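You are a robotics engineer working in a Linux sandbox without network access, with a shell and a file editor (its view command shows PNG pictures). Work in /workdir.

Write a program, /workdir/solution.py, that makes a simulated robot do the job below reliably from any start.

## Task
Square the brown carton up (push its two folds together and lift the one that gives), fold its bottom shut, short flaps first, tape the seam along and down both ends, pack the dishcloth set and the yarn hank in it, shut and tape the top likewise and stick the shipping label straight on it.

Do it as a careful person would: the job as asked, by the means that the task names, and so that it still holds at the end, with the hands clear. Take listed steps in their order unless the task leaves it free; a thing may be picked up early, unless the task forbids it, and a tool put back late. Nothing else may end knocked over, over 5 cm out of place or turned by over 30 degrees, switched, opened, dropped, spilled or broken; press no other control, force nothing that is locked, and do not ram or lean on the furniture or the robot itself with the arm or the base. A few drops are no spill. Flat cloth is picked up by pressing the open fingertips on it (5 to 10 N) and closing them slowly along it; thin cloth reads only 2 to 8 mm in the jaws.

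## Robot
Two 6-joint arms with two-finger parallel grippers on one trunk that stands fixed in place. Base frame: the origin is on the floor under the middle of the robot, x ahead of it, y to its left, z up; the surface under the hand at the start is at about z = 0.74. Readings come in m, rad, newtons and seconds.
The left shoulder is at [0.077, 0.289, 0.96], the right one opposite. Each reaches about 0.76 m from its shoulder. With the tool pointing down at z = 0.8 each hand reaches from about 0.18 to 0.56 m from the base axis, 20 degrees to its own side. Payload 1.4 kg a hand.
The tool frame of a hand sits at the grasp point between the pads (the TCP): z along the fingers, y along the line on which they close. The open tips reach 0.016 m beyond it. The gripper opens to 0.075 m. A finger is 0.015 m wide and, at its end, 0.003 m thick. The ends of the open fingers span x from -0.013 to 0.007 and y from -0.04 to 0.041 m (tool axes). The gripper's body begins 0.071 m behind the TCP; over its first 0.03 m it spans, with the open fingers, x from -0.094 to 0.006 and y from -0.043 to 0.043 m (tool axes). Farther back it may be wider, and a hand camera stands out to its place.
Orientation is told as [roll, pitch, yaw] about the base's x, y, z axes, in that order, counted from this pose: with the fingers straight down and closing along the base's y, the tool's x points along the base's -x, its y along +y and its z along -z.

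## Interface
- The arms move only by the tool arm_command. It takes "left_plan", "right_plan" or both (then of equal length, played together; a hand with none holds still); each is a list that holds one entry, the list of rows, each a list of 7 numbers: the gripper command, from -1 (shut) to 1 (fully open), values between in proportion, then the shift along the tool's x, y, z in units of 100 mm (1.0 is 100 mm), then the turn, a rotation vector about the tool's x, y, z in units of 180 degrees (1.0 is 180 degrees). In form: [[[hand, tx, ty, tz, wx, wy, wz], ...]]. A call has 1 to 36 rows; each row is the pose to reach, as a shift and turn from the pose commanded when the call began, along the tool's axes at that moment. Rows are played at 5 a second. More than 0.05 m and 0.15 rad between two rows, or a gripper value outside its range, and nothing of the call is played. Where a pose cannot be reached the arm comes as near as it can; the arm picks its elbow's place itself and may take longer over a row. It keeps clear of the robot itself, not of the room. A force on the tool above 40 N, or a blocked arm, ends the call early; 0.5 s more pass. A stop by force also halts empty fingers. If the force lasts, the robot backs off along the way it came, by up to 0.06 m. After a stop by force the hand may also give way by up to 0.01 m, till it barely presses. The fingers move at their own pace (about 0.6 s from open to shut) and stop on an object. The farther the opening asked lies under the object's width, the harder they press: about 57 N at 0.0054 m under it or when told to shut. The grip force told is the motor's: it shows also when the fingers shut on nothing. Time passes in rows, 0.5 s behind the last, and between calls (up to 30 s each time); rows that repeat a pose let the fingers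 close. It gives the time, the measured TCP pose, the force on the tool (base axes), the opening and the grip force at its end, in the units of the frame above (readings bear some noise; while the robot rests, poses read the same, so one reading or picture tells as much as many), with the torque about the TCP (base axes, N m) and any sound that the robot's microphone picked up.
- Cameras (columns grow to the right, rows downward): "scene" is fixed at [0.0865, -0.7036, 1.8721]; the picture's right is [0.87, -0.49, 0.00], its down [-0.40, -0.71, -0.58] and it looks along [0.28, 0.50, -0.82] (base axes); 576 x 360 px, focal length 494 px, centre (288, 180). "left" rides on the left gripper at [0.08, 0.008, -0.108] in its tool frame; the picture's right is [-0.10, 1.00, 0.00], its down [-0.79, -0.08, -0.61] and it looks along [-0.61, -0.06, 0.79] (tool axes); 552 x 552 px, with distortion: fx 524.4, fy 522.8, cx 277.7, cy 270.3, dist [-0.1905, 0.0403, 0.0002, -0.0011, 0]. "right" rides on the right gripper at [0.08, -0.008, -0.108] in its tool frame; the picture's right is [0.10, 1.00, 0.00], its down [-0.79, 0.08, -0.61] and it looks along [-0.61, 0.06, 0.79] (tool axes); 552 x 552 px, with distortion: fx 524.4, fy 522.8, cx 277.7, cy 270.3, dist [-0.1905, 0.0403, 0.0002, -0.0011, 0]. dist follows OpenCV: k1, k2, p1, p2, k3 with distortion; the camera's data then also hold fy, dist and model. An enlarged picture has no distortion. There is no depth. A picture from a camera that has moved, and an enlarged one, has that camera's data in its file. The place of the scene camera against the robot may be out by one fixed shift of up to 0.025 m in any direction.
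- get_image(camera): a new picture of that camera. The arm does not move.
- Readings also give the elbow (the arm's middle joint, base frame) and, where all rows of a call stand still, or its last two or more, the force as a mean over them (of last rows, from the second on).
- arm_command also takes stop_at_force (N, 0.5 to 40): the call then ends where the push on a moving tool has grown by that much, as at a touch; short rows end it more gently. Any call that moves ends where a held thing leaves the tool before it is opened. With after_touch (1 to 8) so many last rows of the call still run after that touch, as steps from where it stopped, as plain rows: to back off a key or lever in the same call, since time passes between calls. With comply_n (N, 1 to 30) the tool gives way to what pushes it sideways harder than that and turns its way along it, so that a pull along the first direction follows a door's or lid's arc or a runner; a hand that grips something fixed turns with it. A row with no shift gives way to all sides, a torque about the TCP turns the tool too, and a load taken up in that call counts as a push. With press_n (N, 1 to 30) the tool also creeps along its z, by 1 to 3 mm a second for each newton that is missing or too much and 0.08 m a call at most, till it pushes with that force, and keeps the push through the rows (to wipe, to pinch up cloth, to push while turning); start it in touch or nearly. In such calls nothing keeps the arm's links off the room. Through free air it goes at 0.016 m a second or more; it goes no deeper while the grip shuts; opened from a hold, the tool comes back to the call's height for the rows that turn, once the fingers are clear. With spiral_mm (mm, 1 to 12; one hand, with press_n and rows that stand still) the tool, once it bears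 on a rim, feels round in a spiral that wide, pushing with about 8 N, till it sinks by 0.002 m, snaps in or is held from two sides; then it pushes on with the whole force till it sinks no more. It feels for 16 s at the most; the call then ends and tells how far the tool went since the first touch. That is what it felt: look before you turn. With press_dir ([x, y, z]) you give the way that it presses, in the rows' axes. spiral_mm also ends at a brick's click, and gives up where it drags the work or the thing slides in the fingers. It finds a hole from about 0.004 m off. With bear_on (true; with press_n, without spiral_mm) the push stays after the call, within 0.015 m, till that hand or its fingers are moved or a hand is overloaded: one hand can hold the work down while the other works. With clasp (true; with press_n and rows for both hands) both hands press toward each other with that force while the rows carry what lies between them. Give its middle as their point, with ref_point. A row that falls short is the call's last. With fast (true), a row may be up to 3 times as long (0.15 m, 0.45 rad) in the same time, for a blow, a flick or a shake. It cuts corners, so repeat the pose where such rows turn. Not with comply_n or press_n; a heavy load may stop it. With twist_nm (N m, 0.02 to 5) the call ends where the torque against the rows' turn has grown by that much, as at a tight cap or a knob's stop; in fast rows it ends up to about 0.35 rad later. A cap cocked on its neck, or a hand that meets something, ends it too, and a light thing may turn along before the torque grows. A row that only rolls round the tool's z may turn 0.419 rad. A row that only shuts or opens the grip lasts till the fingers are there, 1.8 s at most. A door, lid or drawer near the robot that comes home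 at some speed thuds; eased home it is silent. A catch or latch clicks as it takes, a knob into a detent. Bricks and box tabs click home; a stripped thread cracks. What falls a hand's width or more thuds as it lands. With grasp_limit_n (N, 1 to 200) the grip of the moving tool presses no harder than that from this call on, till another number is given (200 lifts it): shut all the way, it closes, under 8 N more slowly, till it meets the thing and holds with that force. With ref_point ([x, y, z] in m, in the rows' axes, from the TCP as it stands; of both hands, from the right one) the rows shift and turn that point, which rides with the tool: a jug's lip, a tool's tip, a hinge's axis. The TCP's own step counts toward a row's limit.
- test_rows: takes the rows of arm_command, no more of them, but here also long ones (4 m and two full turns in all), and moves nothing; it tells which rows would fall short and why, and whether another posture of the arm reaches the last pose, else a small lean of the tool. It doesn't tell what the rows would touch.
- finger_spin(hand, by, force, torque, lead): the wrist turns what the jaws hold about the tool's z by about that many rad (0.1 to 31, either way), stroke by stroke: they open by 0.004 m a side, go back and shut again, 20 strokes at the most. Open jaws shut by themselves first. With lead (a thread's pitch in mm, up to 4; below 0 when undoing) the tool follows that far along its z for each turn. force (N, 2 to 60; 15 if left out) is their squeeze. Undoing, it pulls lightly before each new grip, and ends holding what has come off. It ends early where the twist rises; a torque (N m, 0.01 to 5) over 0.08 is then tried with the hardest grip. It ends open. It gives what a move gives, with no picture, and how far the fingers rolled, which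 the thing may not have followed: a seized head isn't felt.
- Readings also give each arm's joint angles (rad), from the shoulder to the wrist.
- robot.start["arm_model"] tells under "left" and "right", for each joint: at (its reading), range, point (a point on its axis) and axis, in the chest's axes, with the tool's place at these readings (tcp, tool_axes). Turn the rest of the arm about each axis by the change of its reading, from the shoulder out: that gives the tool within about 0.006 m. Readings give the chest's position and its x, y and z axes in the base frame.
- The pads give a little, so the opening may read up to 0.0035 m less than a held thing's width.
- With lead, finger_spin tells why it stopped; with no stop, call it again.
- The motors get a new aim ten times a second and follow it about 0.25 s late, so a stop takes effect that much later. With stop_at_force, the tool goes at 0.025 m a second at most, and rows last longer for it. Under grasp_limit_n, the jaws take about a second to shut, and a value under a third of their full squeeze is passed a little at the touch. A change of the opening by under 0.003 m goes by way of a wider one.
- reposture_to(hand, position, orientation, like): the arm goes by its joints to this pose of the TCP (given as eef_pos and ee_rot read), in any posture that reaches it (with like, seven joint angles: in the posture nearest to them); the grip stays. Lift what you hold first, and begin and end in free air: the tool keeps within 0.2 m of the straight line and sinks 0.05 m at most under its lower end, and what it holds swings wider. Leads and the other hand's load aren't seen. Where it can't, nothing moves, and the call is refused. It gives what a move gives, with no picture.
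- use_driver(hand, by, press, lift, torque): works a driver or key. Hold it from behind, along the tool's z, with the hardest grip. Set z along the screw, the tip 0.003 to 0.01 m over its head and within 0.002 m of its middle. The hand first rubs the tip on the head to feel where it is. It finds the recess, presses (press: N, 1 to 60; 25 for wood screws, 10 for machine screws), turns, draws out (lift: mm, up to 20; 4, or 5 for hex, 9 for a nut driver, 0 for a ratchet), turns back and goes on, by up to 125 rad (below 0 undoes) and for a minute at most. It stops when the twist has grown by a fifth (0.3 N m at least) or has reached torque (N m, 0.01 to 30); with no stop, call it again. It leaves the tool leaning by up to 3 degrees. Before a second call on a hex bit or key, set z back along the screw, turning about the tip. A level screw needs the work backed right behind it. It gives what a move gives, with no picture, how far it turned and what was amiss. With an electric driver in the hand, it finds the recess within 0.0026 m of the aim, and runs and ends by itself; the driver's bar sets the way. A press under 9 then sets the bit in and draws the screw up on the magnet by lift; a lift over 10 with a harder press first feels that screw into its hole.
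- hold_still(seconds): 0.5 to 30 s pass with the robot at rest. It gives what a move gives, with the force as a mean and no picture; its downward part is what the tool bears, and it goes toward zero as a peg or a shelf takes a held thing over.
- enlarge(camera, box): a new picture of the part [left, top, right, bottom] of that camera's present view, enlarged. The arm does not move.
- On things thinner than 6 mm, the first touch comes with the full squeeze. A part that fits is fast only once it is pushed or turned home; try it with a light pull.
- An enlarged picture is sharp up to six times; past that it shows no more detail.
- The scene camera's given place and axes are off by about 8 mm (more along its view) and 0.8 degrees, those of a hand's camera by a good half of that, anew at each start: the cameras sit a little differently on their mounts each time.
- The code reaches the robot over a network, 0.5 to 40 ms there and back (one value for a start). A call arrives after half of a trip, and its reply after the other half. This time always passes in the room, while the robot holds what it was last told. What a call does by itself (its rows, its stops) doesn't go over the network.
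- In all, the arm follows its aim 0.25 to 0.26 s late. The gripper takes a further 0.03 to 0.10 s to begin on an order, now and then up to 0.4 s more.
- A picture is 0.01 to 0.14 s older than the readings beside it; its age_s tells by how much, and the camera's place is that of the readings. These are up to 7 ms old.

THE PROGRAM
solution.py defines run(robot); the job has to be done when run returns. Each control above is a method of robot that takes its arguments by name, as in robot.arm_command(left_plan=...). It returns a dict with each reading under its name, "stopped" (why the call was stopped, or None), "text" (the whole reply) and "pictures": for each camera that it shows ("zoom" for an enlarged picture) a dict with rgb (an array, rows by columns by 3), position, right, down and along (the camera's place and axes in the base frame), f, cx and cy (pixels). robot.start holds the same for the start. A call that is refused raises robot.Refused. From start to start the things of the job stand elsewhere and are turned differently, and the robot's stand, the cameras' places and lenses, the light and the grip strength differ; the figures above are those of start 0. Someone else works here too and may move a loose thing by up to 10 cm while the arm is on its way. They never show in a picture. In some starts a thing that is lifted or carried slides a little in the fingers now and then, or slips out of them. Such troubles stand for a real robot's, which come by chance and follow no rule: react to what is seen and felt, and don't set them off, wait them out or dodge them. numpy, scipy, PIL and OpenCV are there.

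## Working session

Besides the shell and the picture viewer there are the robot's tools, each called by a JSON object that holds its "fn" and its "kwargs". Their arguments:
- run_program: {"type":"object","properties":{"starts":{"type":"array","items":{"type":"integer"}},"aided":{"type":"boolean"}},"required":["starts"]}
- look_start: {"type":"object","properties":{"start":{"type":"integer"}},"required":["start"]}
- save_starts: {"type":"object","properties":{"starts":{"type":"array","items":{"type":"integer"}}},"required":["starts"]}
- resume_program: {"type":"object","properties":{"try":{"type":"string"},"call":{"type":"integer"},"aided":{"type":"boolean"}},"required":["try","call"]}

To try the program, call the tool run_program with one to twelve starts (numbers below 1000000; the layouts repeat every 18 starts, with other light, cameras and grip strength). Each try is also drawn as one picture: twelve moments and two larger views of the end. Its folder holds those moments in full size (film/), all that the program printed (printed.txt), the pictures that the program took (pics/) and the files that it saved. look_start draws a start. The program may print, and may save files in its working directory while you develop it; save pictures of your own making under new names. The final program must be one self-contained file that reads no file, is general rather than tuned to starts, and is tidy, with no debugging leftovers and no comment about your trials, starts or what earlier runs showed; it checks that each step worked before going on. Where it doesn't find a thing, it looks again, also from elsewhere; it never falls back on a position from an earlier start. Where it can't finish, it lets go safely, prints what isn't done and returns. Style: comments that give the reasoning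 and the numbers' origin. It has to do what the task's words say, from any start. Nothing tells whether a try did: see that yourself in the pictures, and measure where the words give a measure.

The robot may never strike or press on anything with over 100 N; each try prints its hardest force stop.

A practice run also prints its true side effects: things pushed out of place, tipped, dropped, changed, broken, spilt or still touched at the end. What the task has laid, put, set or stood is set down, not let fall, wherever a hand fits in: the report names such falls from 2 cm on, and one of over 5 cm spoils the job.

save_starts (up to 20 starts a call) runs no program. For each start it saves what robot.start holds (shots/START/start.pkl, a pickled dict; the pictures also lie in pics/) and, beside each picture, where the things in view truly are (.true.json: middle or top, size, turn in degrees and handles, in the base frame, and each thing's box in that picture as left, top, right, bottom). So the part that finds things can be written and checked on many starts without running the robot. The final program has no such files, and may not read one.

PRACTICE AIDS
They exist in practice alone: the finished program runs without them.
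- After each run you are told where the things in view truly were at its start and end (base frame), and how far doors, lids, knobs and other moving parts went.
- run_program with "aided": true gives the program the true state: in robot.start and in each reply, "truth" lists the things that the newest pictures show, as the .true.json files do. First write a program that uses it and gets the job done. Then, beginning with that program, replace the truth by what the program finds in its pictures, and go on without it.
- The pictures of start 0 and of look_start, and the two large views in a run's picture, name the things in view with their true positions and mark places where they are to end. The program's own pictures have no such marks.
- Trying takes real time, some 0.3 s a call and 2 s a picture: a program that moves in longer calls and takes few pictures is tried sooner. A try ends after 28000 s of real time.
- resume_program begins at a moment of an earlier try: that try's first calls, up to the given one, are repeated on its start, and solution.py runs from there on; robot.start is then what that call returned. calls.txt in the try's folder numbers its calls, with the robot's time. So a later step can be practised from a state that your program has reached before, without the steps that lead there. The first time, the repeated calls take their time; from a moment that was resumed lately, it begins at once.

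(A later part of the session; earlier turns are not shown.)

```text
truly, at the start (base frame, m): brown carton middle [0.463, 0.165, 0.742], turned -90.0 degrees; dishcloth set middle [0.412, 0.483, 0.765], turned -130.0 degrees; yarn hank middle [0.565, 0.487, 0.766], turned -111.0 degrees; shipping label middle [0.588, -0.26, 0.815], turned -90.0 degrees; brown carton back bottom flap middle [0.374, 0.015, 0.751], turned to 0.0 degrees (shut 90.0, open 0.0); brown carton back wall middle [0.463, 0.015, 0.751], turned to 178.0 degrees (shut 90.0, open 0.0); brown carton front bottom flap middle [0.374, 0.165, 0.742], turned to 0.0 degrees (shut 90.0, open 0.0); brown carton left bottom flap middle [0.378, 0.2, 0.748], turned to 0.0 degrees (shut 90.0, open 0.0); brown carton left wall middle [0.463, 0.2, 0.748], turned to 2.0 degrees (shut 90.0, open 0.0); brown carton back top flap middle [0.552, 0.015, 0.751], turned to 0.0 degrees (shut 90.0, open 0.0); red tape gun middle [0.397, -0.284, 0.769], turned -80.0 degrees; brown carton front top flap middle [0.552, 0.165, 0.742], turned to 0.0 degrees (shut 90.0, open 0.0); brown carton left top flap middle [0.548, 0.2, 0.748], turned to 0.0 degrees (shut 90.0, open 0.0)
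truly, at the end (base frame, m): brown carton middle [0.511, 0.012, 0.792], turned -89.0 degrees; shipping label middle [0.415, 0.005, 0.845], turned -1.0 degrees; brown carton left top flap middle [0.434, 0.085, 0.839], turned to 89.9 degrees (shut 90.0, open 0.0); brown carton back top flap middle [0.396, 0.01, 0.843], turned to 90.2 degrees (shut 90.0, open 0.0); brown carton left wall middle [0.433, 0.123, 0.792], turned to 89.8 degrees (shut 90.0, open 0.0); brown carton front top flap middle [0.473, 0.011, 0.843], turned to 90.1 degrees (shut 90.0, open 0.0); brown carton back wall middle [0.358, 0.01, 0.792], turned to 90.2 degrees (shut 90.0, open 0.0); brown carton right top flap middle [0.435, -0.063, 0.839], turned to 89.9 degrees (shut 90.0, open 0.0); brown carton right wall middle [0.435, -0.101, 0.792], turned to 89.8 degrees (shut 90.0, open 0.0)
truly, parts that move: brown carton back bottom flap turns from 90 (shut) to 0 (open) degrees: 0 at the start, 0 to 90.3 on the way, 90 at the end; brown carton back wall turns from 90 (shut) to 0 (open) degrees: 178 at the start, 45 to 178 on the way, 90.2 at the end; brown carton front bottom flap turns from 90 (shut) to 0 (open) degrees: 0 at the start, 0 to 90.3 on the way, 90 at the end; brown carton left bottom flap turns from 90 (shut) to 0 (open) degrees: 0 at the start, 0 to 118.6 on the way, 89.7 at the end; brown carton left wall turns from 90 (shut) to 0 (open) degrees: 2 at the start, 2 to 135 on the way, 89.8 at the end; brown carton back top flap turns from 90 (shut) to 0 (open) degrees: 0 at the start, -2.3 to 90.3 on the way, 90.2 at the end; brown carton front top flap turns from 90 (shut) to 0 (open) degrees: 0 at the start, -3.4 to 90.3 on the way, 90.1 at the end; brown carton left top flap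 turns from 90 (shut) to 0 (open) degrees: 0 at the start, 0 to 117.8 on the way, 89.9 at the end

start 27: the program ran to its end; ended at 1222 s after 547 calls; force stops 0; side effects: none; picture: runs/067_start27/film.png
truly, at the start (base frame, m): brown carton middle [0.397, 0.097, 0.742], turned 17.0 degrees; dishcloth set middle [0.369, 0.485, 0.765], turned 158.0 degrees; brown carton inside top [0.411, 0.054, 0.818], turned 17.0 degrees; yarn hank middle [0.605, 0.468, 0.766], turned -172.0 degrees; shipping label middle [0.601, -0.263, 0.815], turned -115.0 degrees; brown carton front top flap middle [0.371, 0.182, 0.742], turned to 0.0 degrees (shut 90.0, open 0.0); brown carton left top flap middle [0.339, 0.167, 0.748], turned to 0.0 degrees (shut 90.0, open 0.0); brown carton left bottom flap middle [0.389, 0.005, 0.748], turned to 0.0 degrees (shut 90.0, open 0.0); brown carton left wall middle [0.364, 0.086, 0.748], turned to 2.0 degrees (shut 90.0, open 0.0); brown carton back top flap middle [0.514, 0.226, 0.751], turned to 0.0 degrees (shut 90.0, open 0.0); brown carton front bottom flap middle [0.424, 0.012, 0.742], turned to 0.0 degrees (shut 90.0, open 0.0); brown carton back wall middle [0.541, 0.141, 0.751], turned to 178.0 degrees (shut 90.0, open 0.0); brown carton back bottom flap middle [0.567, 0.056, 0.751], turned to 0.0 degrees (shut 90.0, open 0.0); red tape gun middle [0.427, -0.321, 0.769], turned -90.0 degrees
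truly, at the end (base frame, m): brown carton middle [0.499, 0.01, 0.792], turned -119.0 degrees; shipping label middle [0.409, 0.063, 0.845], turned -27.0 degrees; brown carton left top flap middle [0.468, 0.112, 0.839], turned to 89.8 degrees (shut 90.0, open 0.0); brown carton back top flap middle [0.398, 0.067, 0.843], turned to 90.1 degrees (shut 90.0, open 0.0); brown carton left wall middle [0.486, 0.146, 0.792], turned to 89.8 degrees (shut 90.0, open 0.0); brown carton back wall middle [0.365, 0.085, 0.792], turned to 90.2 degrees (shut 90.0, open 0.0); brown carton front top flap middle [0.466, 0.029, 0.843], turned to 90.1 degrees (shut 90.0, open 0.0); brown carton right top flap middle [0.396, -0.016, 0.839], turned to 89.8 degrees (shut 90.0, open 0.0); brown carton right wall middle [0.377, -0.05, 0.792], turned to 89.8 degrees (shut 90.0, open 0.0)
truly, parts that move: brown carton front top flap turns from 90 (shut) to 0 (open) degrees: 0 at the start, -2.8 to 90.3 on the way, 90.1 at the end; brown carton left top flap turns from 90 (shut) to 0 (open) degrees: 0 at the start, -1.5 to 117.1 on the way, 89.8 at the end; brown carton left bottom flap turns from 90 (shut) to 0 (open) degrees: 0 at the start, 0 to 115.3 on the way, 89.7 at the end; brown carton left wall turns from 90 (shut) to 0 (open) degrees: 2 at the start, 2 to 135 on the way, 89.8 at the end; brown carton back top flap turns from 90 (shut) to 0 (open) degrees: 0 at the start, -2.7 to 90.3 on the way, 90.1 at the end; brown carton front bottom flap turns from 90 (shut) to 0 (open) degrees: 0 at the start, 0 to 90.3 on the way, 90 at the end; brown carton back wall turns from 90 (shut) to 0 (open) degrees: 178 at the start, 45 to 178 on the way, 90.2 at the end; brown carton back bottom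 flap turns from 90 (shut) to 0 (open) degrees: 0 at the start, 0 to 90.3 on the way, 90 at the end

start 29: the program ran to its end; ended at 1075 s after 494 calls; force stops 0; side effects: none; picture: runs/067_start29/film.png
truly, at the start (base frame, m): brown carton middle [0.389, 0.113, 0.742], turned -83.0 degrees; dishcloth set middle [0.469, 0.358, 0.765], turned 38.0 degrees; brown carton inside top [0.344, 0.108, 0.818], turned -83.0 degrees; yarn hank middle [0.617, 0.159, 0.766], turned -98.0 degrees; shipping label middle [0.558, -0.256, 0.815], turned -98.0 degrees; brown carton left bottom flap middle [0.3, 0.138, 0.748], turned to 0.0 degrees (shut 90.0, open 0.0); brown carton left wall middle [0.385, 0.148, 0.748], turned to 2.0 degrees (shut 90.0, open 0.0); brown carton back bottom flap middle [0.319, -0.047, 0.751], turned to 0.0 degrees (shut 90.0, open 0.0); brown carton front bottom flap middle [0.301, 0.102, 0.742], turned to 0.0 degrees (shut 90.0, open 0.0); brown carton back wall middle [0.407, -0.036, 0.751], turned to 178.0 degrees (shut 90.0, open 0.0); brown carton left top flap middle [0.469, 0.158, 0.748], turned to 0.0 degrees (shut 90.0, open 0.0); brown carton front top flap middle [0.477, 0.124, 0.742], turned to 0.0 degrees (shut 90.0, open 0.0); brown carton back top flap middle [0.495, -0.025, 0.751], turned to 0.0 degrees (shut 90.0, open 0.0); label feeder middle [0.584, -0.26, 0.777], turned -98.0 degrees; red tape gun middle [0.403, -0.377, 0.769], turned -101.0 degrees
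truly, at the end (base frame, m): brown carton middle [0.504, -0.013, 0.792], turned -91.0 degrees; dishcloth set middle [0.38, -0.01, 0.772], turned -92.0 degrees; shipping label middle [0.407, -0.018, 0.845], turned -2.0 degrees; brown carton right top flap middle [0.425, -0.085, 0.839], turned to 89.9 degrees (shut 90.0, open 0.0); brown carton right wall middle [0.424, -0.123, 0.792], turned to 89.8 degrees (shut 90.0, open 0.0); brown carton back top flap middle [0.388, -0.011, 0.843], turned to 90.2 degrees (shut 90.0, open 0.0); brown carton front top flap middle [0.466, -0.012, 0.843], turned to 90.2 degrees (shut 90.0, open 0.0); brown carton back wall middle [0.35, -0.01, 0.792], turned to 90.2 degrees (shut 90.0, open 0.0); brown carton left top flap middle [0.429, 0.062, 0.839], turned to 89.9 degrees (shut 90.0, open 0.0); label feeder middle [0.586, -0.259, 0.777], turned -99.0 degrees; brown carton left wall middle [0.43, 0.1, 0.792], turned to 89.8 degrees (shut 90.0, open 0.0); red tape gun middle [0.402, -0.374, 0.769], turned -101.0 degrees; carton leaflet middle [0.786, 0.053, 0.873], turned -90.0 degrees
truly, parts that move: brown carton left bottom flap turns from 90 (shut) to 0 (open) degrees: 0 at the start, 0 to 116.8 on the way, 89.7 at the end; brown carton left wall turns from 90 (shut) to 0 (open) degrees: 2 at the start, 2 to 135 on the way, 89.8 at the end; brown carton back bottom flap turns from 90 (shut) to 0 (open) degrees: 0 at the start, 0 to 90.3 on the way, 90 at the end; brown carton front bottom flap turns from 90 (shut) to 0 (open) degrees: 0 at the start, 0 to 90.3 on the way, 90 at the end; brown carton back wall turns from 90 (shut) to 0 (open) degrees: 178 at the start, 45 to 178 on the way, 90.2 at the end; brown carton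 left top flap turns from 90 (shut) to 0 (open) degrees: 0 at the start, 0 to 118.6 on the way, 89.9 at the end; brown carton front top flap turns from 90 (shut) to 0 (open) degrees: 0 at the start, -3.2 to 90.3 on the way, 90.2 at the end; brown carton back top flap turns from 90 (shut) to 0 (open) degrees: 0 at the start, -0.7 to 90.3 on the way, 90.2 at the end

start 30: the program ran to its end; ended at 1110 s after 501 calls; force stops 0; side effects: none; picture: runs/067_start30/film.png
truly, at the start (base frame, m): brown carton middle [0.493, 0.097, 0.742], turned -81.0 degrees; dishcloth set middle [0.361, 0.397, 0.765], turned 120.0 degrees; brown carton inside top [0.449, 0.089, 0.818], turned -81.0 degrees; yarn hank middle [0.565, 0.36, 0.766], turned 33.0 degrees; shipping label middle [0.544, -0.306, 0.815], turned -71.0 degrees; brown carton back bottom flap middle [0.43, -0.066, 0.751], turned to 0.0 degrees (shut 90.0, open 0.0); brown carton right bottom flap middle [0.44, -0.1, 0.744], turned to -0.0 degrees (shut 90.0, open 0.0); brown carton front bottom flap middle [0.405, 0.082, 0.742], turned to 0.0 degrees (shut 90.0, open 0.0); brown carton left bottom flap middle [0.403, 0.117, 0.748], turned to 0.0 degrees (shut 90.0, open 0.0); brown carton back wall middle [0.518, -0.051, 0.751], turned to 178.0 degrees (shut 90.0, open 0.0); brown carton left wall middle [0.487, 0.131, 0.748], turned to 2.0 degrees (shut 90.0, open 0.0); red tape gun middle [0.367, -0.307, 0.769], turned -87.0 degrees; brown carton left top flap middle [0.571, 0.145, 0.748], turned to 0.0 degrees (shut 90.0, open 0.0); brown carton back top flap middle [0.605, -0.036, 0.751], turned to 0.0 degrees (shut 90.0, open 0.0); brown carton front top flap middle [0.581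, 0.111, 0.742], turned to 0.0 degrees (shut 90.0, open 0.0); label feeder middle [0.569, -0.298, 0.777], turned -71.0 degrees
truly, at the end (base frame, m): brown carton middle [0.499, -0.01, 0.792], turned -92.0 degrees; shipping label middle [0.403, -0.012, 0.845], turned -4.0 degrees; brown carton left top flap middle [0.425, 0.067, 0.839], turned to 89.9 degrees (shut 90.0, open 0.0); brown carton back top flap middle [0.384, -0.005, 0.843], turned to 90.2 degrees (shut 90.0, open 0.0); brown carton left wall middle [0.427, 0.105, 0.792], turned to 89.9 degrees (shut 90.0, open 0.0); brown carton front top flap middle [0.461, -0.008, 0.843], turned to 90.1 degrees (shut 90.0, open 0.0); brown carton back wall middle [0.346, -0.003, 0.792], turned to 90.1 degrees (shut 90.0, open 0.0); brown carton right top flap middle [0.419, -0.08, 0.839], turned to 89.9 degrees (shut 90.0, open 0.0); brown carton right wall middle [0.417, -0.118, 0.792], turned to 89.9 degrees (shut 90.0, open 0.0)
truly, parts that move: brown carton back bottom flap turns from 90 (shut) to 0 (open) degrees: 0 at the start, 0 to 90.3 on the way, 90 at the end; brown carton right bottom flap turns from 90 (shut) to 0 (open) degrees: -0 at the start, -0 to 112.3 on the way, 89.7 at the end; brown carton front bottom flap turns from 90 (shut) to 0 (open) degrees: 0 at the start, 0 to 90.3 on the way, 90 at the end; brown carton left bottom flap turns from 90 (shut) to 0 (open) degrees: 0 at the start, 0 to 116.5 on the way, 89.7 at the end; brown carton back wall turns from 90 (shut) to 0 (open) degrees: 178 at the start, 45 to 178 on the way, 90.1 at the end; brown carton left wall turns from 90 (shut) to 0 (open) degrees: 2 at the start, 2 to 135 on the way, 89.9 at the end; brown carton left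 top flap turns from 90 (shut) to 0 (open) degrees: 0 at the start, -0.6 to 117.9 on the way, 89.9 at the end; brown carton back top flap turns from 90 (shut) to 0 (open) degrees: 0 at the start, -1.5 to 90.3 on the way, 90.2 at the end

start 31: the program ran to its end; ended at 1271 s after 631 calls; force stops 3, the hardest at 40 N; side effects: none; picture: runs/067_start31/film.png
truly, at the start (base frame, m): brown carton middle [0.51, 0.138, 0.742], turned -80.0 degrees; dishcloth set middle [0.47, 0.448, 0.765], turned -109.0 degrees; brown carton inside top [0.466, 0.13, 0.818], turned -80.0 degrees; yarn hank middle [0.689, 0.369, 0.766], turned -112.0 degrees; shipping label middle [0.699, -0.285, 0.815], turned -94.0 degrees; brown carton left bottom flap middle [0.42, 0.158, 0.748], turned to 0.0 degrees (shut 90.0, open 0.0); brown carton front bottom flap middle [0.423, 0.123, 0.742], turned to 0.0 degrees (shut 90.0, open 0.0); brown carton back bottom flap middle [0.449, -0.025, 0.751], turned to 0.0 degrees (shut 90.0, open 0.0); brown carton left wall middle [0.504, 0.173, 0.748], turned to 2.0 degrees (shut 90.0, open 0.0); brown carton right bottom flap middle [0.458, -0.059, 0.744], turned to -0.0 degrees (shut 90.0, open 0.0); brown carton back wall middle [0.536, -0.01, 0.751], turned to 178.0 degrees (shut 90.0, open 0.0); brown carton left top flap middle [0.588, 0.187, 0.748], turned to 0.0 degrees (shut 90.0, open 0.0); brown carton front top flap middle [0.598, 0.153, 0.742], turned to 0.0 degrees (shut 90.0, open 0.0); brown carton back top flap middle [0.624, 0.006, 0.751], turned to 0.0 degrees (shut 90.0, open 0.0)
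truly, at the end (base frame, m): brown carton middle [0.518, -0.058, 0.792], turned -118.0 degrees; shipping label middle [0.422, -0.013, 0.845], turned -20.0 degrees; brown carton back top flap middle [0.416, -0.005, 0.843], turned to 90.2 degrees (shut 90.0, open 0.0); brown carton left top flap middle [0.484, 0.042, 0.839], turned to 89.9 degrees (shut 90.0, open 0.0); brown carton back wall middle [0.382, 0.013, 0.792], turned to 90.2 degrees (shut 90.0, open 0.0); brown carton front top flap middle [0.485, -0.041, 0.843], turned to 90.0 degrees (shut 90.0, open 0.0); brown carton left wall middle [0.502, 0.076, 0.792], turned to 89.8 degrees (shut 90.0, open 0.0); brown carton right top flap middle [0.416, -0.088, 0.839], turned to 89.9 degrees (shut 90.0, open 0.0); brown carton right wall middle [0.398, -0.122, 0.792], turned to 89.8 degrees (shut 90.0, open 0.0); red tape gun middle [0.546, -0.33, 0.769], turned -99.0 degrees
truly, parts that move: brown carton left bottom flap turns from 90 (shut) to 0 (open) degrees: 0 at the start, 0 to 113.8 on the way, 89.7 at the end; brown carton front bottom flap turns from 90 (shut) to 0 (open) degrees: 0 at the start, 0 to 90.3 on the way, 90 at the end; brown carton back bottom flap turns from 90 (shut) to 0 (open) degrees: 0 at the start, 0 to 90.3 on the way, 90 at the end; brown carton left wall turns from 90 (shut) to 0 (open) degrees: 2 at the start, 2 to 135 on the way, 89.8 at the end; brown carton right bottom flap turns from 90 (shut) to 0 (open) degrees: -0 at the start, -0 to 99 on the way, 89.7 at the end; brown carton back wall turns from 90 (shut) to 0 (open) degrees: 178 at the start, 45 to 178 on the way, 90.2 at the end; brown carton left top flap turns from 90 (shut) to 0 (open) degrees: 0 at the start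, 0 to 112.9 on the way, 89.9 at the end; brown carton front top flap turns from 90 (shut) to 0 (open) degrees: 0 at the start, -2.9 to 90.3 on the way, 90 at the end
Setback: stopped in row 4 (left hand): the held thing left the tool; the commanded pose is now the measured one
Setback: stopped in row 18 (left hand): the arm was blocked; the commanded pose is now the measured one
Setback: the label does not lie flat and straight
Setback: the label does not lie flat and straight
Setback: the label does not lie flat and straight
Setback: the label does not lie flat and straight
Setback: the label does not lie flat and straight
Setback: the label does not lie flat and straight

start 32: the program ran to its end; ended at 1183 s after 528 calls; force stops 0; side effects: none; picture: runs/067_start32/film.png
truly, at the start (base frame, m): brown carton middle [0.31, 0.038, 0.742], turned -66.0 degrees; dishcloth set middle [0.256, 0.36, 0.765], turned -56.0 degrees; brown carton inside top [0.269, 0.02, 0.818], turned -66.0 degrees; yarn hank middle [0.504, 0.258, 0.766], turned 77.0 degrees; shipping label middle [0.448, -0.315, 0.815], turned -110.0 degrees; brown carton back bottom flap middle [0.29, -0.135, 0.751], turned to 0.0 degrees (shut 90.0, open 0.0); brown carton back wall middle [0.371, -0.099, 0.751], turned to 178.0 degrees (shut 90.0, open 0.0); brown carton right bottom flap middle [0.307, -0.166, 0.744], turned to -0.0 degrees (shut 90.0, open 0.0); brown carton front bottom flap middle [0.229, 0.002, 0.742], turned to 0.0 degrees (shut 90.0, open 0.0); brown carton left bottom flap middle [0.218, 0.035, 0.748], turned to 0.0 degrees (shut 90.0, open 0.0); brown carton right wall middle [0.385, -0.132, 0.744], turned to 2.0 degrees (shut 90.0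, open 0.0); brown carton left top flap middle [0.373, 0.104, 0.748], turned to 0.0 degrees (shut 90.0, open 0.0); brown carton left wall middle [0.296, 0.07, 0.748], turned to 2.0 degrees (shut 90.0, open 0.0); brown carton back top flap middle [0.452, -0.063, 0.751], turned to 0.0 degrees (shut 90.0, open 0.0); brown carton front top flap middle [0.391, 0.074, 0.742], turned to 0.0 degrees (shut 90.0, open 0.0); brown carton right top flap middle [0.463, -0.097, 0.744], turned to -0.0 degrees (shut 90.0, open 0.0)
truly, at the end (base frame, m): brown carton middle [0.486, -0.057, 0.792], turned -119.0 degrees; shipping label middle [0.399, -0.016, 0.845], turned -29.0 degrees; brown carton left top flap middle [0.454, 0.044, 0.839], turned to 89.8 degrees (shut 90.0, open 0.0); brown carton back top flap middle [0.385, -0.002, 0.843], turned to 90.1 degrees (shut 90.0, open 0.0); brown carton front top flap middle [0.453, -0.039, 0.843], turned to 90.1 degrees (shut 90.0, open 0.0); brown carton left wall middle [0.472, 0.078, 0.792], turned to 89.9 degrees (shut 90.0, open 0.0); brown carton back wall middle [0.351, 0.016, 0.792], turned to 90.1 degrees (shut 90.0, open 0.0); brown carton right top flap middle [0.383, -0.085, 0.839], turned to 89.8 degrees (shut 90.0, open 0.0); brown carton back bottom flap middle [0.385, -0.002, 0.742], turned to 90.0 degrees (shut 90.0, open 0.0); brown carton right wall middle [0.365, -0.118, 0.792], turned to 89.9 degrees (shut 90.0, open 0.0); carton leaflet middle [0.694, -0.036, 0.873], turned -85.0 degrees; label feeder middle [0.473, -0.324, 0.777], turned -110.0 degrees; red tape gun middle [0.288, -0.36, 0.769], turned -75.0 degrees
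truly, parts that move: brown carton back bottom flap turns from 90 (shut) to 0 (open) degrees: 0 at the start, 0 to 90.3 on the way, 90 at the end; brown carton back wall turns from 90 (shut) to 0 (open) degrees: 178 at the start, 45 to 178 on the way, 90.1 at the end; brown carton right bottom flap turns from 90 (shut) to 0 (open) degrees: -0 at the start, -0 to 110.3 on the way, 89.7 at the end; brown carton front bottom flap turns from 90 (shut) to 0 (open) degrees: 0 at the start, -0.2 to 90.3 on the way, 90 at the end; brown carton left bottom flap turns from 90 (shut) to 0 (open) degrees: 0 at the start, 0 to 116.5 on the way, 89.7 at the end; brown carton right wall turns from 90 (shut) to 0 (open) degrees: 2 at the start, 2 to 135 on the way, 89.9 at the end; brown carton left top flap turns from 90 (shut) to 0 (open) degrees: 0 at the start, 0 to 118.1 on the way, 89.8 at the end; brown carton left wall turns from 90 (shut) to 0 (open) degrees: 2 at the start, 2 to 135 on the way, 89.9 at the end

start 33: the program ran to its end; ended at 1350 s after 654 calls; force stops 0; side effects: none; picture: runs/067_start33/film.png
truly, at the start (base frame, m): brown carton middle [0.454, 0.128, 0.742], turned -72.0 degrees; dishcloth set middle [0.473, 0.404, 0.765], turned 110.0 degrees; brown carton inside top [0.412, 0.114, 0.818], turned -72.0 degrees; yarn hank middle [0.633, 0.408, 0.766], turned -98.0 degrees; shipping label middle [0.705, -0.264, 0.815], turned -108.0 degrees; brown carton back bottom flap middle [0.417, -0.042, 0.751], turned to 0.0 degrees (shut 90.0, open 0.0); brown carton left wall middle [0.443, 0.161, 0.748], turned to 2.0 degrees (shut 90.0, open 0.0); brown carton left bottom flap middle [0.363, 0.134, 0.748], turned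 to 0.0 degrees (shut 90.0, open 0.0); brown carton front bottom flap middle [0.37, 0.1, 0.742], turned to 0.0 degrees (shut 90.0, open 0.0); brown carton right bottom flap middle [0.432, -0.075, 0.744], turned to -0.0 degrees (shut 90.0, open 0.0); brown carton left top flap middle [0.524, 0.188, 0.748], turned to 0.0 degrees (shut 90.0, open 0.0); brown carton front top flap middle [0.539, 0.156, 0.742], turned to 0.0 degrees (shut 90.0, open 0.0); brown carton back wall middle [0.501, -0.015, 0.751], turned to 178.0 degrees (shut 90.0, open 0.0); brown carton right wall middle [0.512, -0.048, 0.744], turned to 2.0 degrees (shut 90.0, open 0.0); brown carton back top flap middle [0.586, 0.013, 0.751], turned to 0.0 degrees (shut 90.0, open 0.0)
truly, at the end (base frame, m): brown carton middle [0.486, -0.051, 0.792], turned -117.0 degrees; shipping label middle [0.389, -0.003, 0.845], turned -19.0 degrees; brown carton left top flap middle [0.45, 0.052, 0.839], turned to 89.9 degrees (shut 90.0, open 0.0); brown carton back top flap middle [0.385, 0.005, 0.843], turned to 90.2 degrees (shut 90.0, open 0.0); brown carton front top flap middle [0.452, -0.034, 0.843], turned to 90.0 degrees (shut 90.0, open 0.0); brown carton left wall middle [0.468, 0.085, 0.792], turned to 91.9 degrees (shut 90.0, open 0.0); brown carton back wall middle [0.351, 0.022, 0.792], turned to 88.1 degrees (shut 90.0, open 0.0); brown carton right top flap middle [0.386, -0.081, 0.839], turned to 89.9 degrees (shut 90.0, open 0.0); brown carton right wall middle [0.368, -0.114, 0.792], turned to 91.9 degrees (shut 90.0, open 0.0); red tape gun middle [0.47, -0.345, 0.769], turned -63.0 degrees; carton leaflet middle [0.867, 0.046, 0.873], turned -90.0 degrees
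truly, parts that move: brown carton back bottom flap turns from 90 (shut) to 0 (open) degrees: 0 at the start, 0 to 90.3 on the way, 90 at the end; brown carton left wall turns from 90 (shut) to 0 (open) degrees: 2 at the start, 2 to 135 on the way, 91.9 at the end; brown carton left bottom flap turns from 90 (shut) to 0 (open) degrees: 0 at the start, 0 to 115.5 on the way, 89.7 at the end; brown carton front bottom flap turns from 90 (shut) to 0 (open) degrees: 0 at the start, 0 to 90.3 on the way, 90 at the end; brown carton right bottom flap turns from 90 (shut) to 0 (open) degrees: -0 at the start, -0 to 109.2 on the way, 89.7 at the end; brown carton left top flap turns from 90 (shut) to 0 (open) degrees: 0 at the start, -0.5 to 114.4 on the way, 89.9 at the end; brown carton front top flap turns from 90 (shut) to 0 (open) degrees: 0 at the start, -3.5 to 90.3 on the way, 90 at the end; brown carton back wall turns from 90 (shut) to 0 (open) degrees: 178 at the start, 45 to 178 on the way, 88.1 at the end
Setback: the near flap did not fold
Setback: stopped in row 1 (right hand): the held thing left the tool; the commanded pose is now the measured one
Setback: the label does not lie flat and straight
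Setback: the label does not lie flat and straight
Setback: the label does not lie flat and straight
Setback: the label does not lie flat and straight
Setback: the label does not lie flat and straight
Setback: the label does not lie flat and straight

start 35: the program ran to its end; ended at 1138 s after 513 calls; force stops 0; side effects: none; picture: runs/067_start35/film.png
truly, at the start (base frame, m): brown carton middle [0.478, 0.118, 0.742], turned -83.0 degrees; dishcloth set middle [0.352, 0.443, 0.765], turned 96.0 degrees; brown carton inside top [0.433, 0.113, 0.818], turned -83.0 degrees; yarn hank middle [0.535, 0.359, 0.766], turned -34.0 degrees; shipping label middle [0.527, -0.208, 0.815], turned -121.0 degrees; brown carton back bottom flap middle [0.407, -0.041, 0.751], turned to 0.0 degrees (shut 90.0, open 0.0); brown carton right bottom flap middle [0.415, -0.076, 0.744], turned to -0.0 degrees (shut 90.0, open 0.0); brown carton front bottom flap middle [0.389, 0.108, 0.742], turned to 0.0 degrees (shut 90.0, open 0.0); brown carton back wall middle [0.495, -0.031, 0.751], turned to 178.0 degrees (shut 90.0, open 0.0); brown carton left bottom flap middle [0.389, 0.143, 0.748], turned to 0.0 degrees (shut 90.0, open 0.0); brown carton left wall middle [0.474, 0.153, 0.748], turned to 2.0 degrees (shut 90.0, open 0.0); brown carton left top flap middle [0.558, 0.163, 0.748], turned to 0.0 degrees (shut 90.0, open 0.0); red tape gun middle [0.354, -0.331, 0.769], turned -77.0 degrees; brown carton back top flap middle [0.583, -0.021, 0.751], turned to 0.0 degrees (shut 90.0, open 0.0); label feeder middle [0.55, -0.222, 0.777], turned -121.0 degrees; brown carton front top flap middle [0.566, 0.128, 0.742], turned to 0.0 degrees (shut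 90.0, open 0.0)
truly, at the end (base frame, m): brown carton middle [0.493, 0.09, 0.792], turned -114.0 degrees; shipping label middle [0.397, 0.127, 0.845], turned -23.0 degrees; brown carton left top flap middle [0.453, 0.189, 0.839], turned to 89.8 degrees (shut 90.0, open 0.0); brown carton back top flap middle [0.388, 0.138, 0.843], turned to 90.1 degrees (shut 90.0, open 0.0); brown carton front top flap middle [0.458, 0.106, 0.843], turned to 90.1 degrees (shut 90.0, open 0.0); brown carton left wall middle [0.469, 0.224, 0.792], turned to 89.9 degrees (shut 90.0, open 0.0); brown carton back wall middle [0.353, 0.153, 0.792], turned to 90.1 degrees (shut 90.0, open 0.0); brown carton right top flap middle [0.393, 0.055, 0.839], turned to 89.8 degrees (shut 90.0, open 0.0); brown carton right wall middle [0.377, 0.02, 0.792], turned to 89.9 degrees (shut 90.0, open 0.0); red tape gun middle [0.354, -0.335, 0.769], turned -76.0 degrees; label feeder middle [0.55, -0.222, 0.777], turned -121.0 degrees
truly, parts that move: brown carton back bottom flap turns from 90 (shut) to 0 (open) degrees: 0 at the start, 0 to 90.3 on the way, 90 at the end; brown carton right bottom flap turns from 90 (shut) to 0 (open) degrees: -0 at the start, -0 to 112.8 on the way, 89.7 at the end; brown carton front bottom flap turns from 90 (shut) to 0 (open) degrees: 0 at the start, 0 to 90.3 on the way, 90 at the end; brown carton back wall turns from 90 (shut) to 0 (open) degrees: 178 at the start, 45 to 178 on the way, 90.1 at the end; brown carton left bottom flap turns from 90 (shut) to 0 (open) degrees: 0 at the start, 0 to 118.6 on the way, 89.7 at the end; brown carton left wall turns from 90 (shut) to 0 (open) degrees: 2 at the start, 2 to 135 on the way, 89.9 at the end;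 brown carton left top flap turns from 90 (shut) to 0 (open) degrees: 0 at the start, -0.4 to 117.5 on the way, 89.8 at the end; brown carton back top flap turns from 90 (shut) to 0 (open) degrees: 0 at the start, -2.8 to 90.3 on the way, 90.1 at the end
```

```bash
cd /workdir && ls runs | tail -15 && cat pr.sh && RUN=067 ./pr.sh '\] tape \[|seam' 200 | head -80
```

```text
064_start33
064_start35
065_start22
066_start22
067_start19
067_start20
067_start21
067_start22
067_start27
067_start29
067_start30
067_start31
067_start32
067_start33
067_start35
#!/bin/bash
# pr.sh [grep regex] [width]: out.txt of all starts of the latest run (RUN=prefix to choose)
P=${RUN:-$(ls runs | sort -V | tail -1 | cut -d_ -f1)}
for d in $(ls -d runs/${P}* | sort -V); do echo "#### $d"; grep -E "${1:-.}" $d/out.txt | cut -c1-${2:-190}; done
#### runs/067_start19
[243] seam 0.0 -0.008 0.3607
[286] tape [0.444 0.42  0.76  0.765 0.755 0.526 0.473 0.959 0.885 0.839]
[419] seam -0.005 0.007 0.4284
[463] tape [0.464 0.443 0.771 0.77  0.758 0.701 0.614 0.933 0.873 0.816]
#### runs/067_start20
[235] seam 0.0 -0.009 0.4057
[277] tape [0.417 0.423 0.839 0.837 0.801 0.661 0.646 0.894 0.86  0.814]
[410] seam -0.004 -0.007 0.5162
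[453] tape [0.464 0.453 0.854 0.837 0.807 0.627 0.646 0.922 0.856 0.793]
#### runs/067_start21
[246] seam -0.001 0.0 0.4376
[289] tape [0.419 0.429 0.785 0.79  0.761 0.759 0.779 0.981 0.891 0.83 ]
[424] seam -0.001 -0.005 0.5095
[466] tape [0.429 0.462 0.834 0.81  0.784 0.691 0.713 0.959 0.893 0.808]
#### runs/067_start22
[258] seam -0.002 -0.004 0.2605
[300] tape [0.542 0.512 0.781 0.726 0.71  0.713 0.772 0.865 0.864 0.802]
[434] seam -0.004 -0.002 0.367
[477] tape [0.731 0.735 0.788 0.741 0.695 0.645 0.664 0.86  0.851 0.801]
#### runs/067_start27
[275] seam 0.0 0.004 0.2753
[318] tape [0.439 0.434 0.637 0.529 0.43  0.689 0.723 0.854 0.844 0.78 ]
[461] seam -0.001 0.02 0.3864
[505] tape [0.554 0.541 0.648 0.539 0.454 0.744 0.774 0.852 0.838 0.754]
#### runs/067_start29
[234] seam -0.004 -0.005 0.2854
[277] tape [0.394 0.366 0.814 0.807 0.789 0.443 0.452 0.871 0.865 0.833]
[422] seam -0.007 -0.01 0.6064
[464] tape [0.557 0.507 0.834 0.801 0.789 0.455 0.457 0.875 0.866 0.815]
#### runs/067_start30
[251] seam -0.003 0.011 0.3396
[293] tape [0.347 0.328 0.821 0.831 0.82  0.501 0.56  0.869 0.869 0.836]
[428] seam -0.004 0.001 0.3723
[470] tape [0.49  0.425 0.825 0.836 0.824 0.442 0.437 0.862 0.868 0.832]
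#### runs/067_start31
[236] seam -0.002 -0.003 0.2292
[279] tape [0.508 0.453 0.842 0.857 0.86  0.75  0.757 0.893 0.856 0.796]
[453] seam -0.002 -0.002 0.3108
[496] tape [0.658 0.636 0.843 0.877 0.862 0.748 0.742 0.873 0.852 0.775]
#### runs/067_start32
[265] seam -0.003 -0.001 0.3738
[308] tape [0.441 0.469 0.594 0.498 0.353 0.727 0.682 0.914 0.856 0.781]
[444] seam -0.004 -0.006 0.274
[486] tape [0.511 0.485 0.683 0.669 0.596 0.808 0.8   0.928 0.877 0.783]
#### runs/067_start33
[278] seam -0.003 0.011 0.3641
[320] tape [0.491 0.432 0.527 0.446 0.337 0.794 0.776 0.824 0.8   0.713]
[464] !! attempt:2191>tape:2326>lay:1964>off_seam:1951>travel:569>_run:410 stopped stopped in row 1 (right hand): the held thing left the tool; the commanded pose is now the measured one
[464] SETBACK tape:2326>lay:1964>off_seam:1951>travel:569 stopped in row 1 (right hand): the held thing left the tool; the commanded pose is now the measured one T fw[.475,.03,.792]-31 t90 wall 92 b[9
[490] seam -0.005 -0.002 0.5695
[533] tape [ 0.628  0.583  0.367  0.181 -0.04   0.752  0.772  0.82   0.795  0.701]
#### runs/067_start35
[252] seam -0.004 -0.002 0.4279
[294] tape [0.36  0.382 0.817 0.809 0.788 0.419 0.439 0.892 0.874 0.832]
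[428] seam -0.006 -0.007 0.6263
[470] tape [0.466 0.405 0.824 0.798 0.778 0.453 0.397 0.908 0.884 0.828]
```

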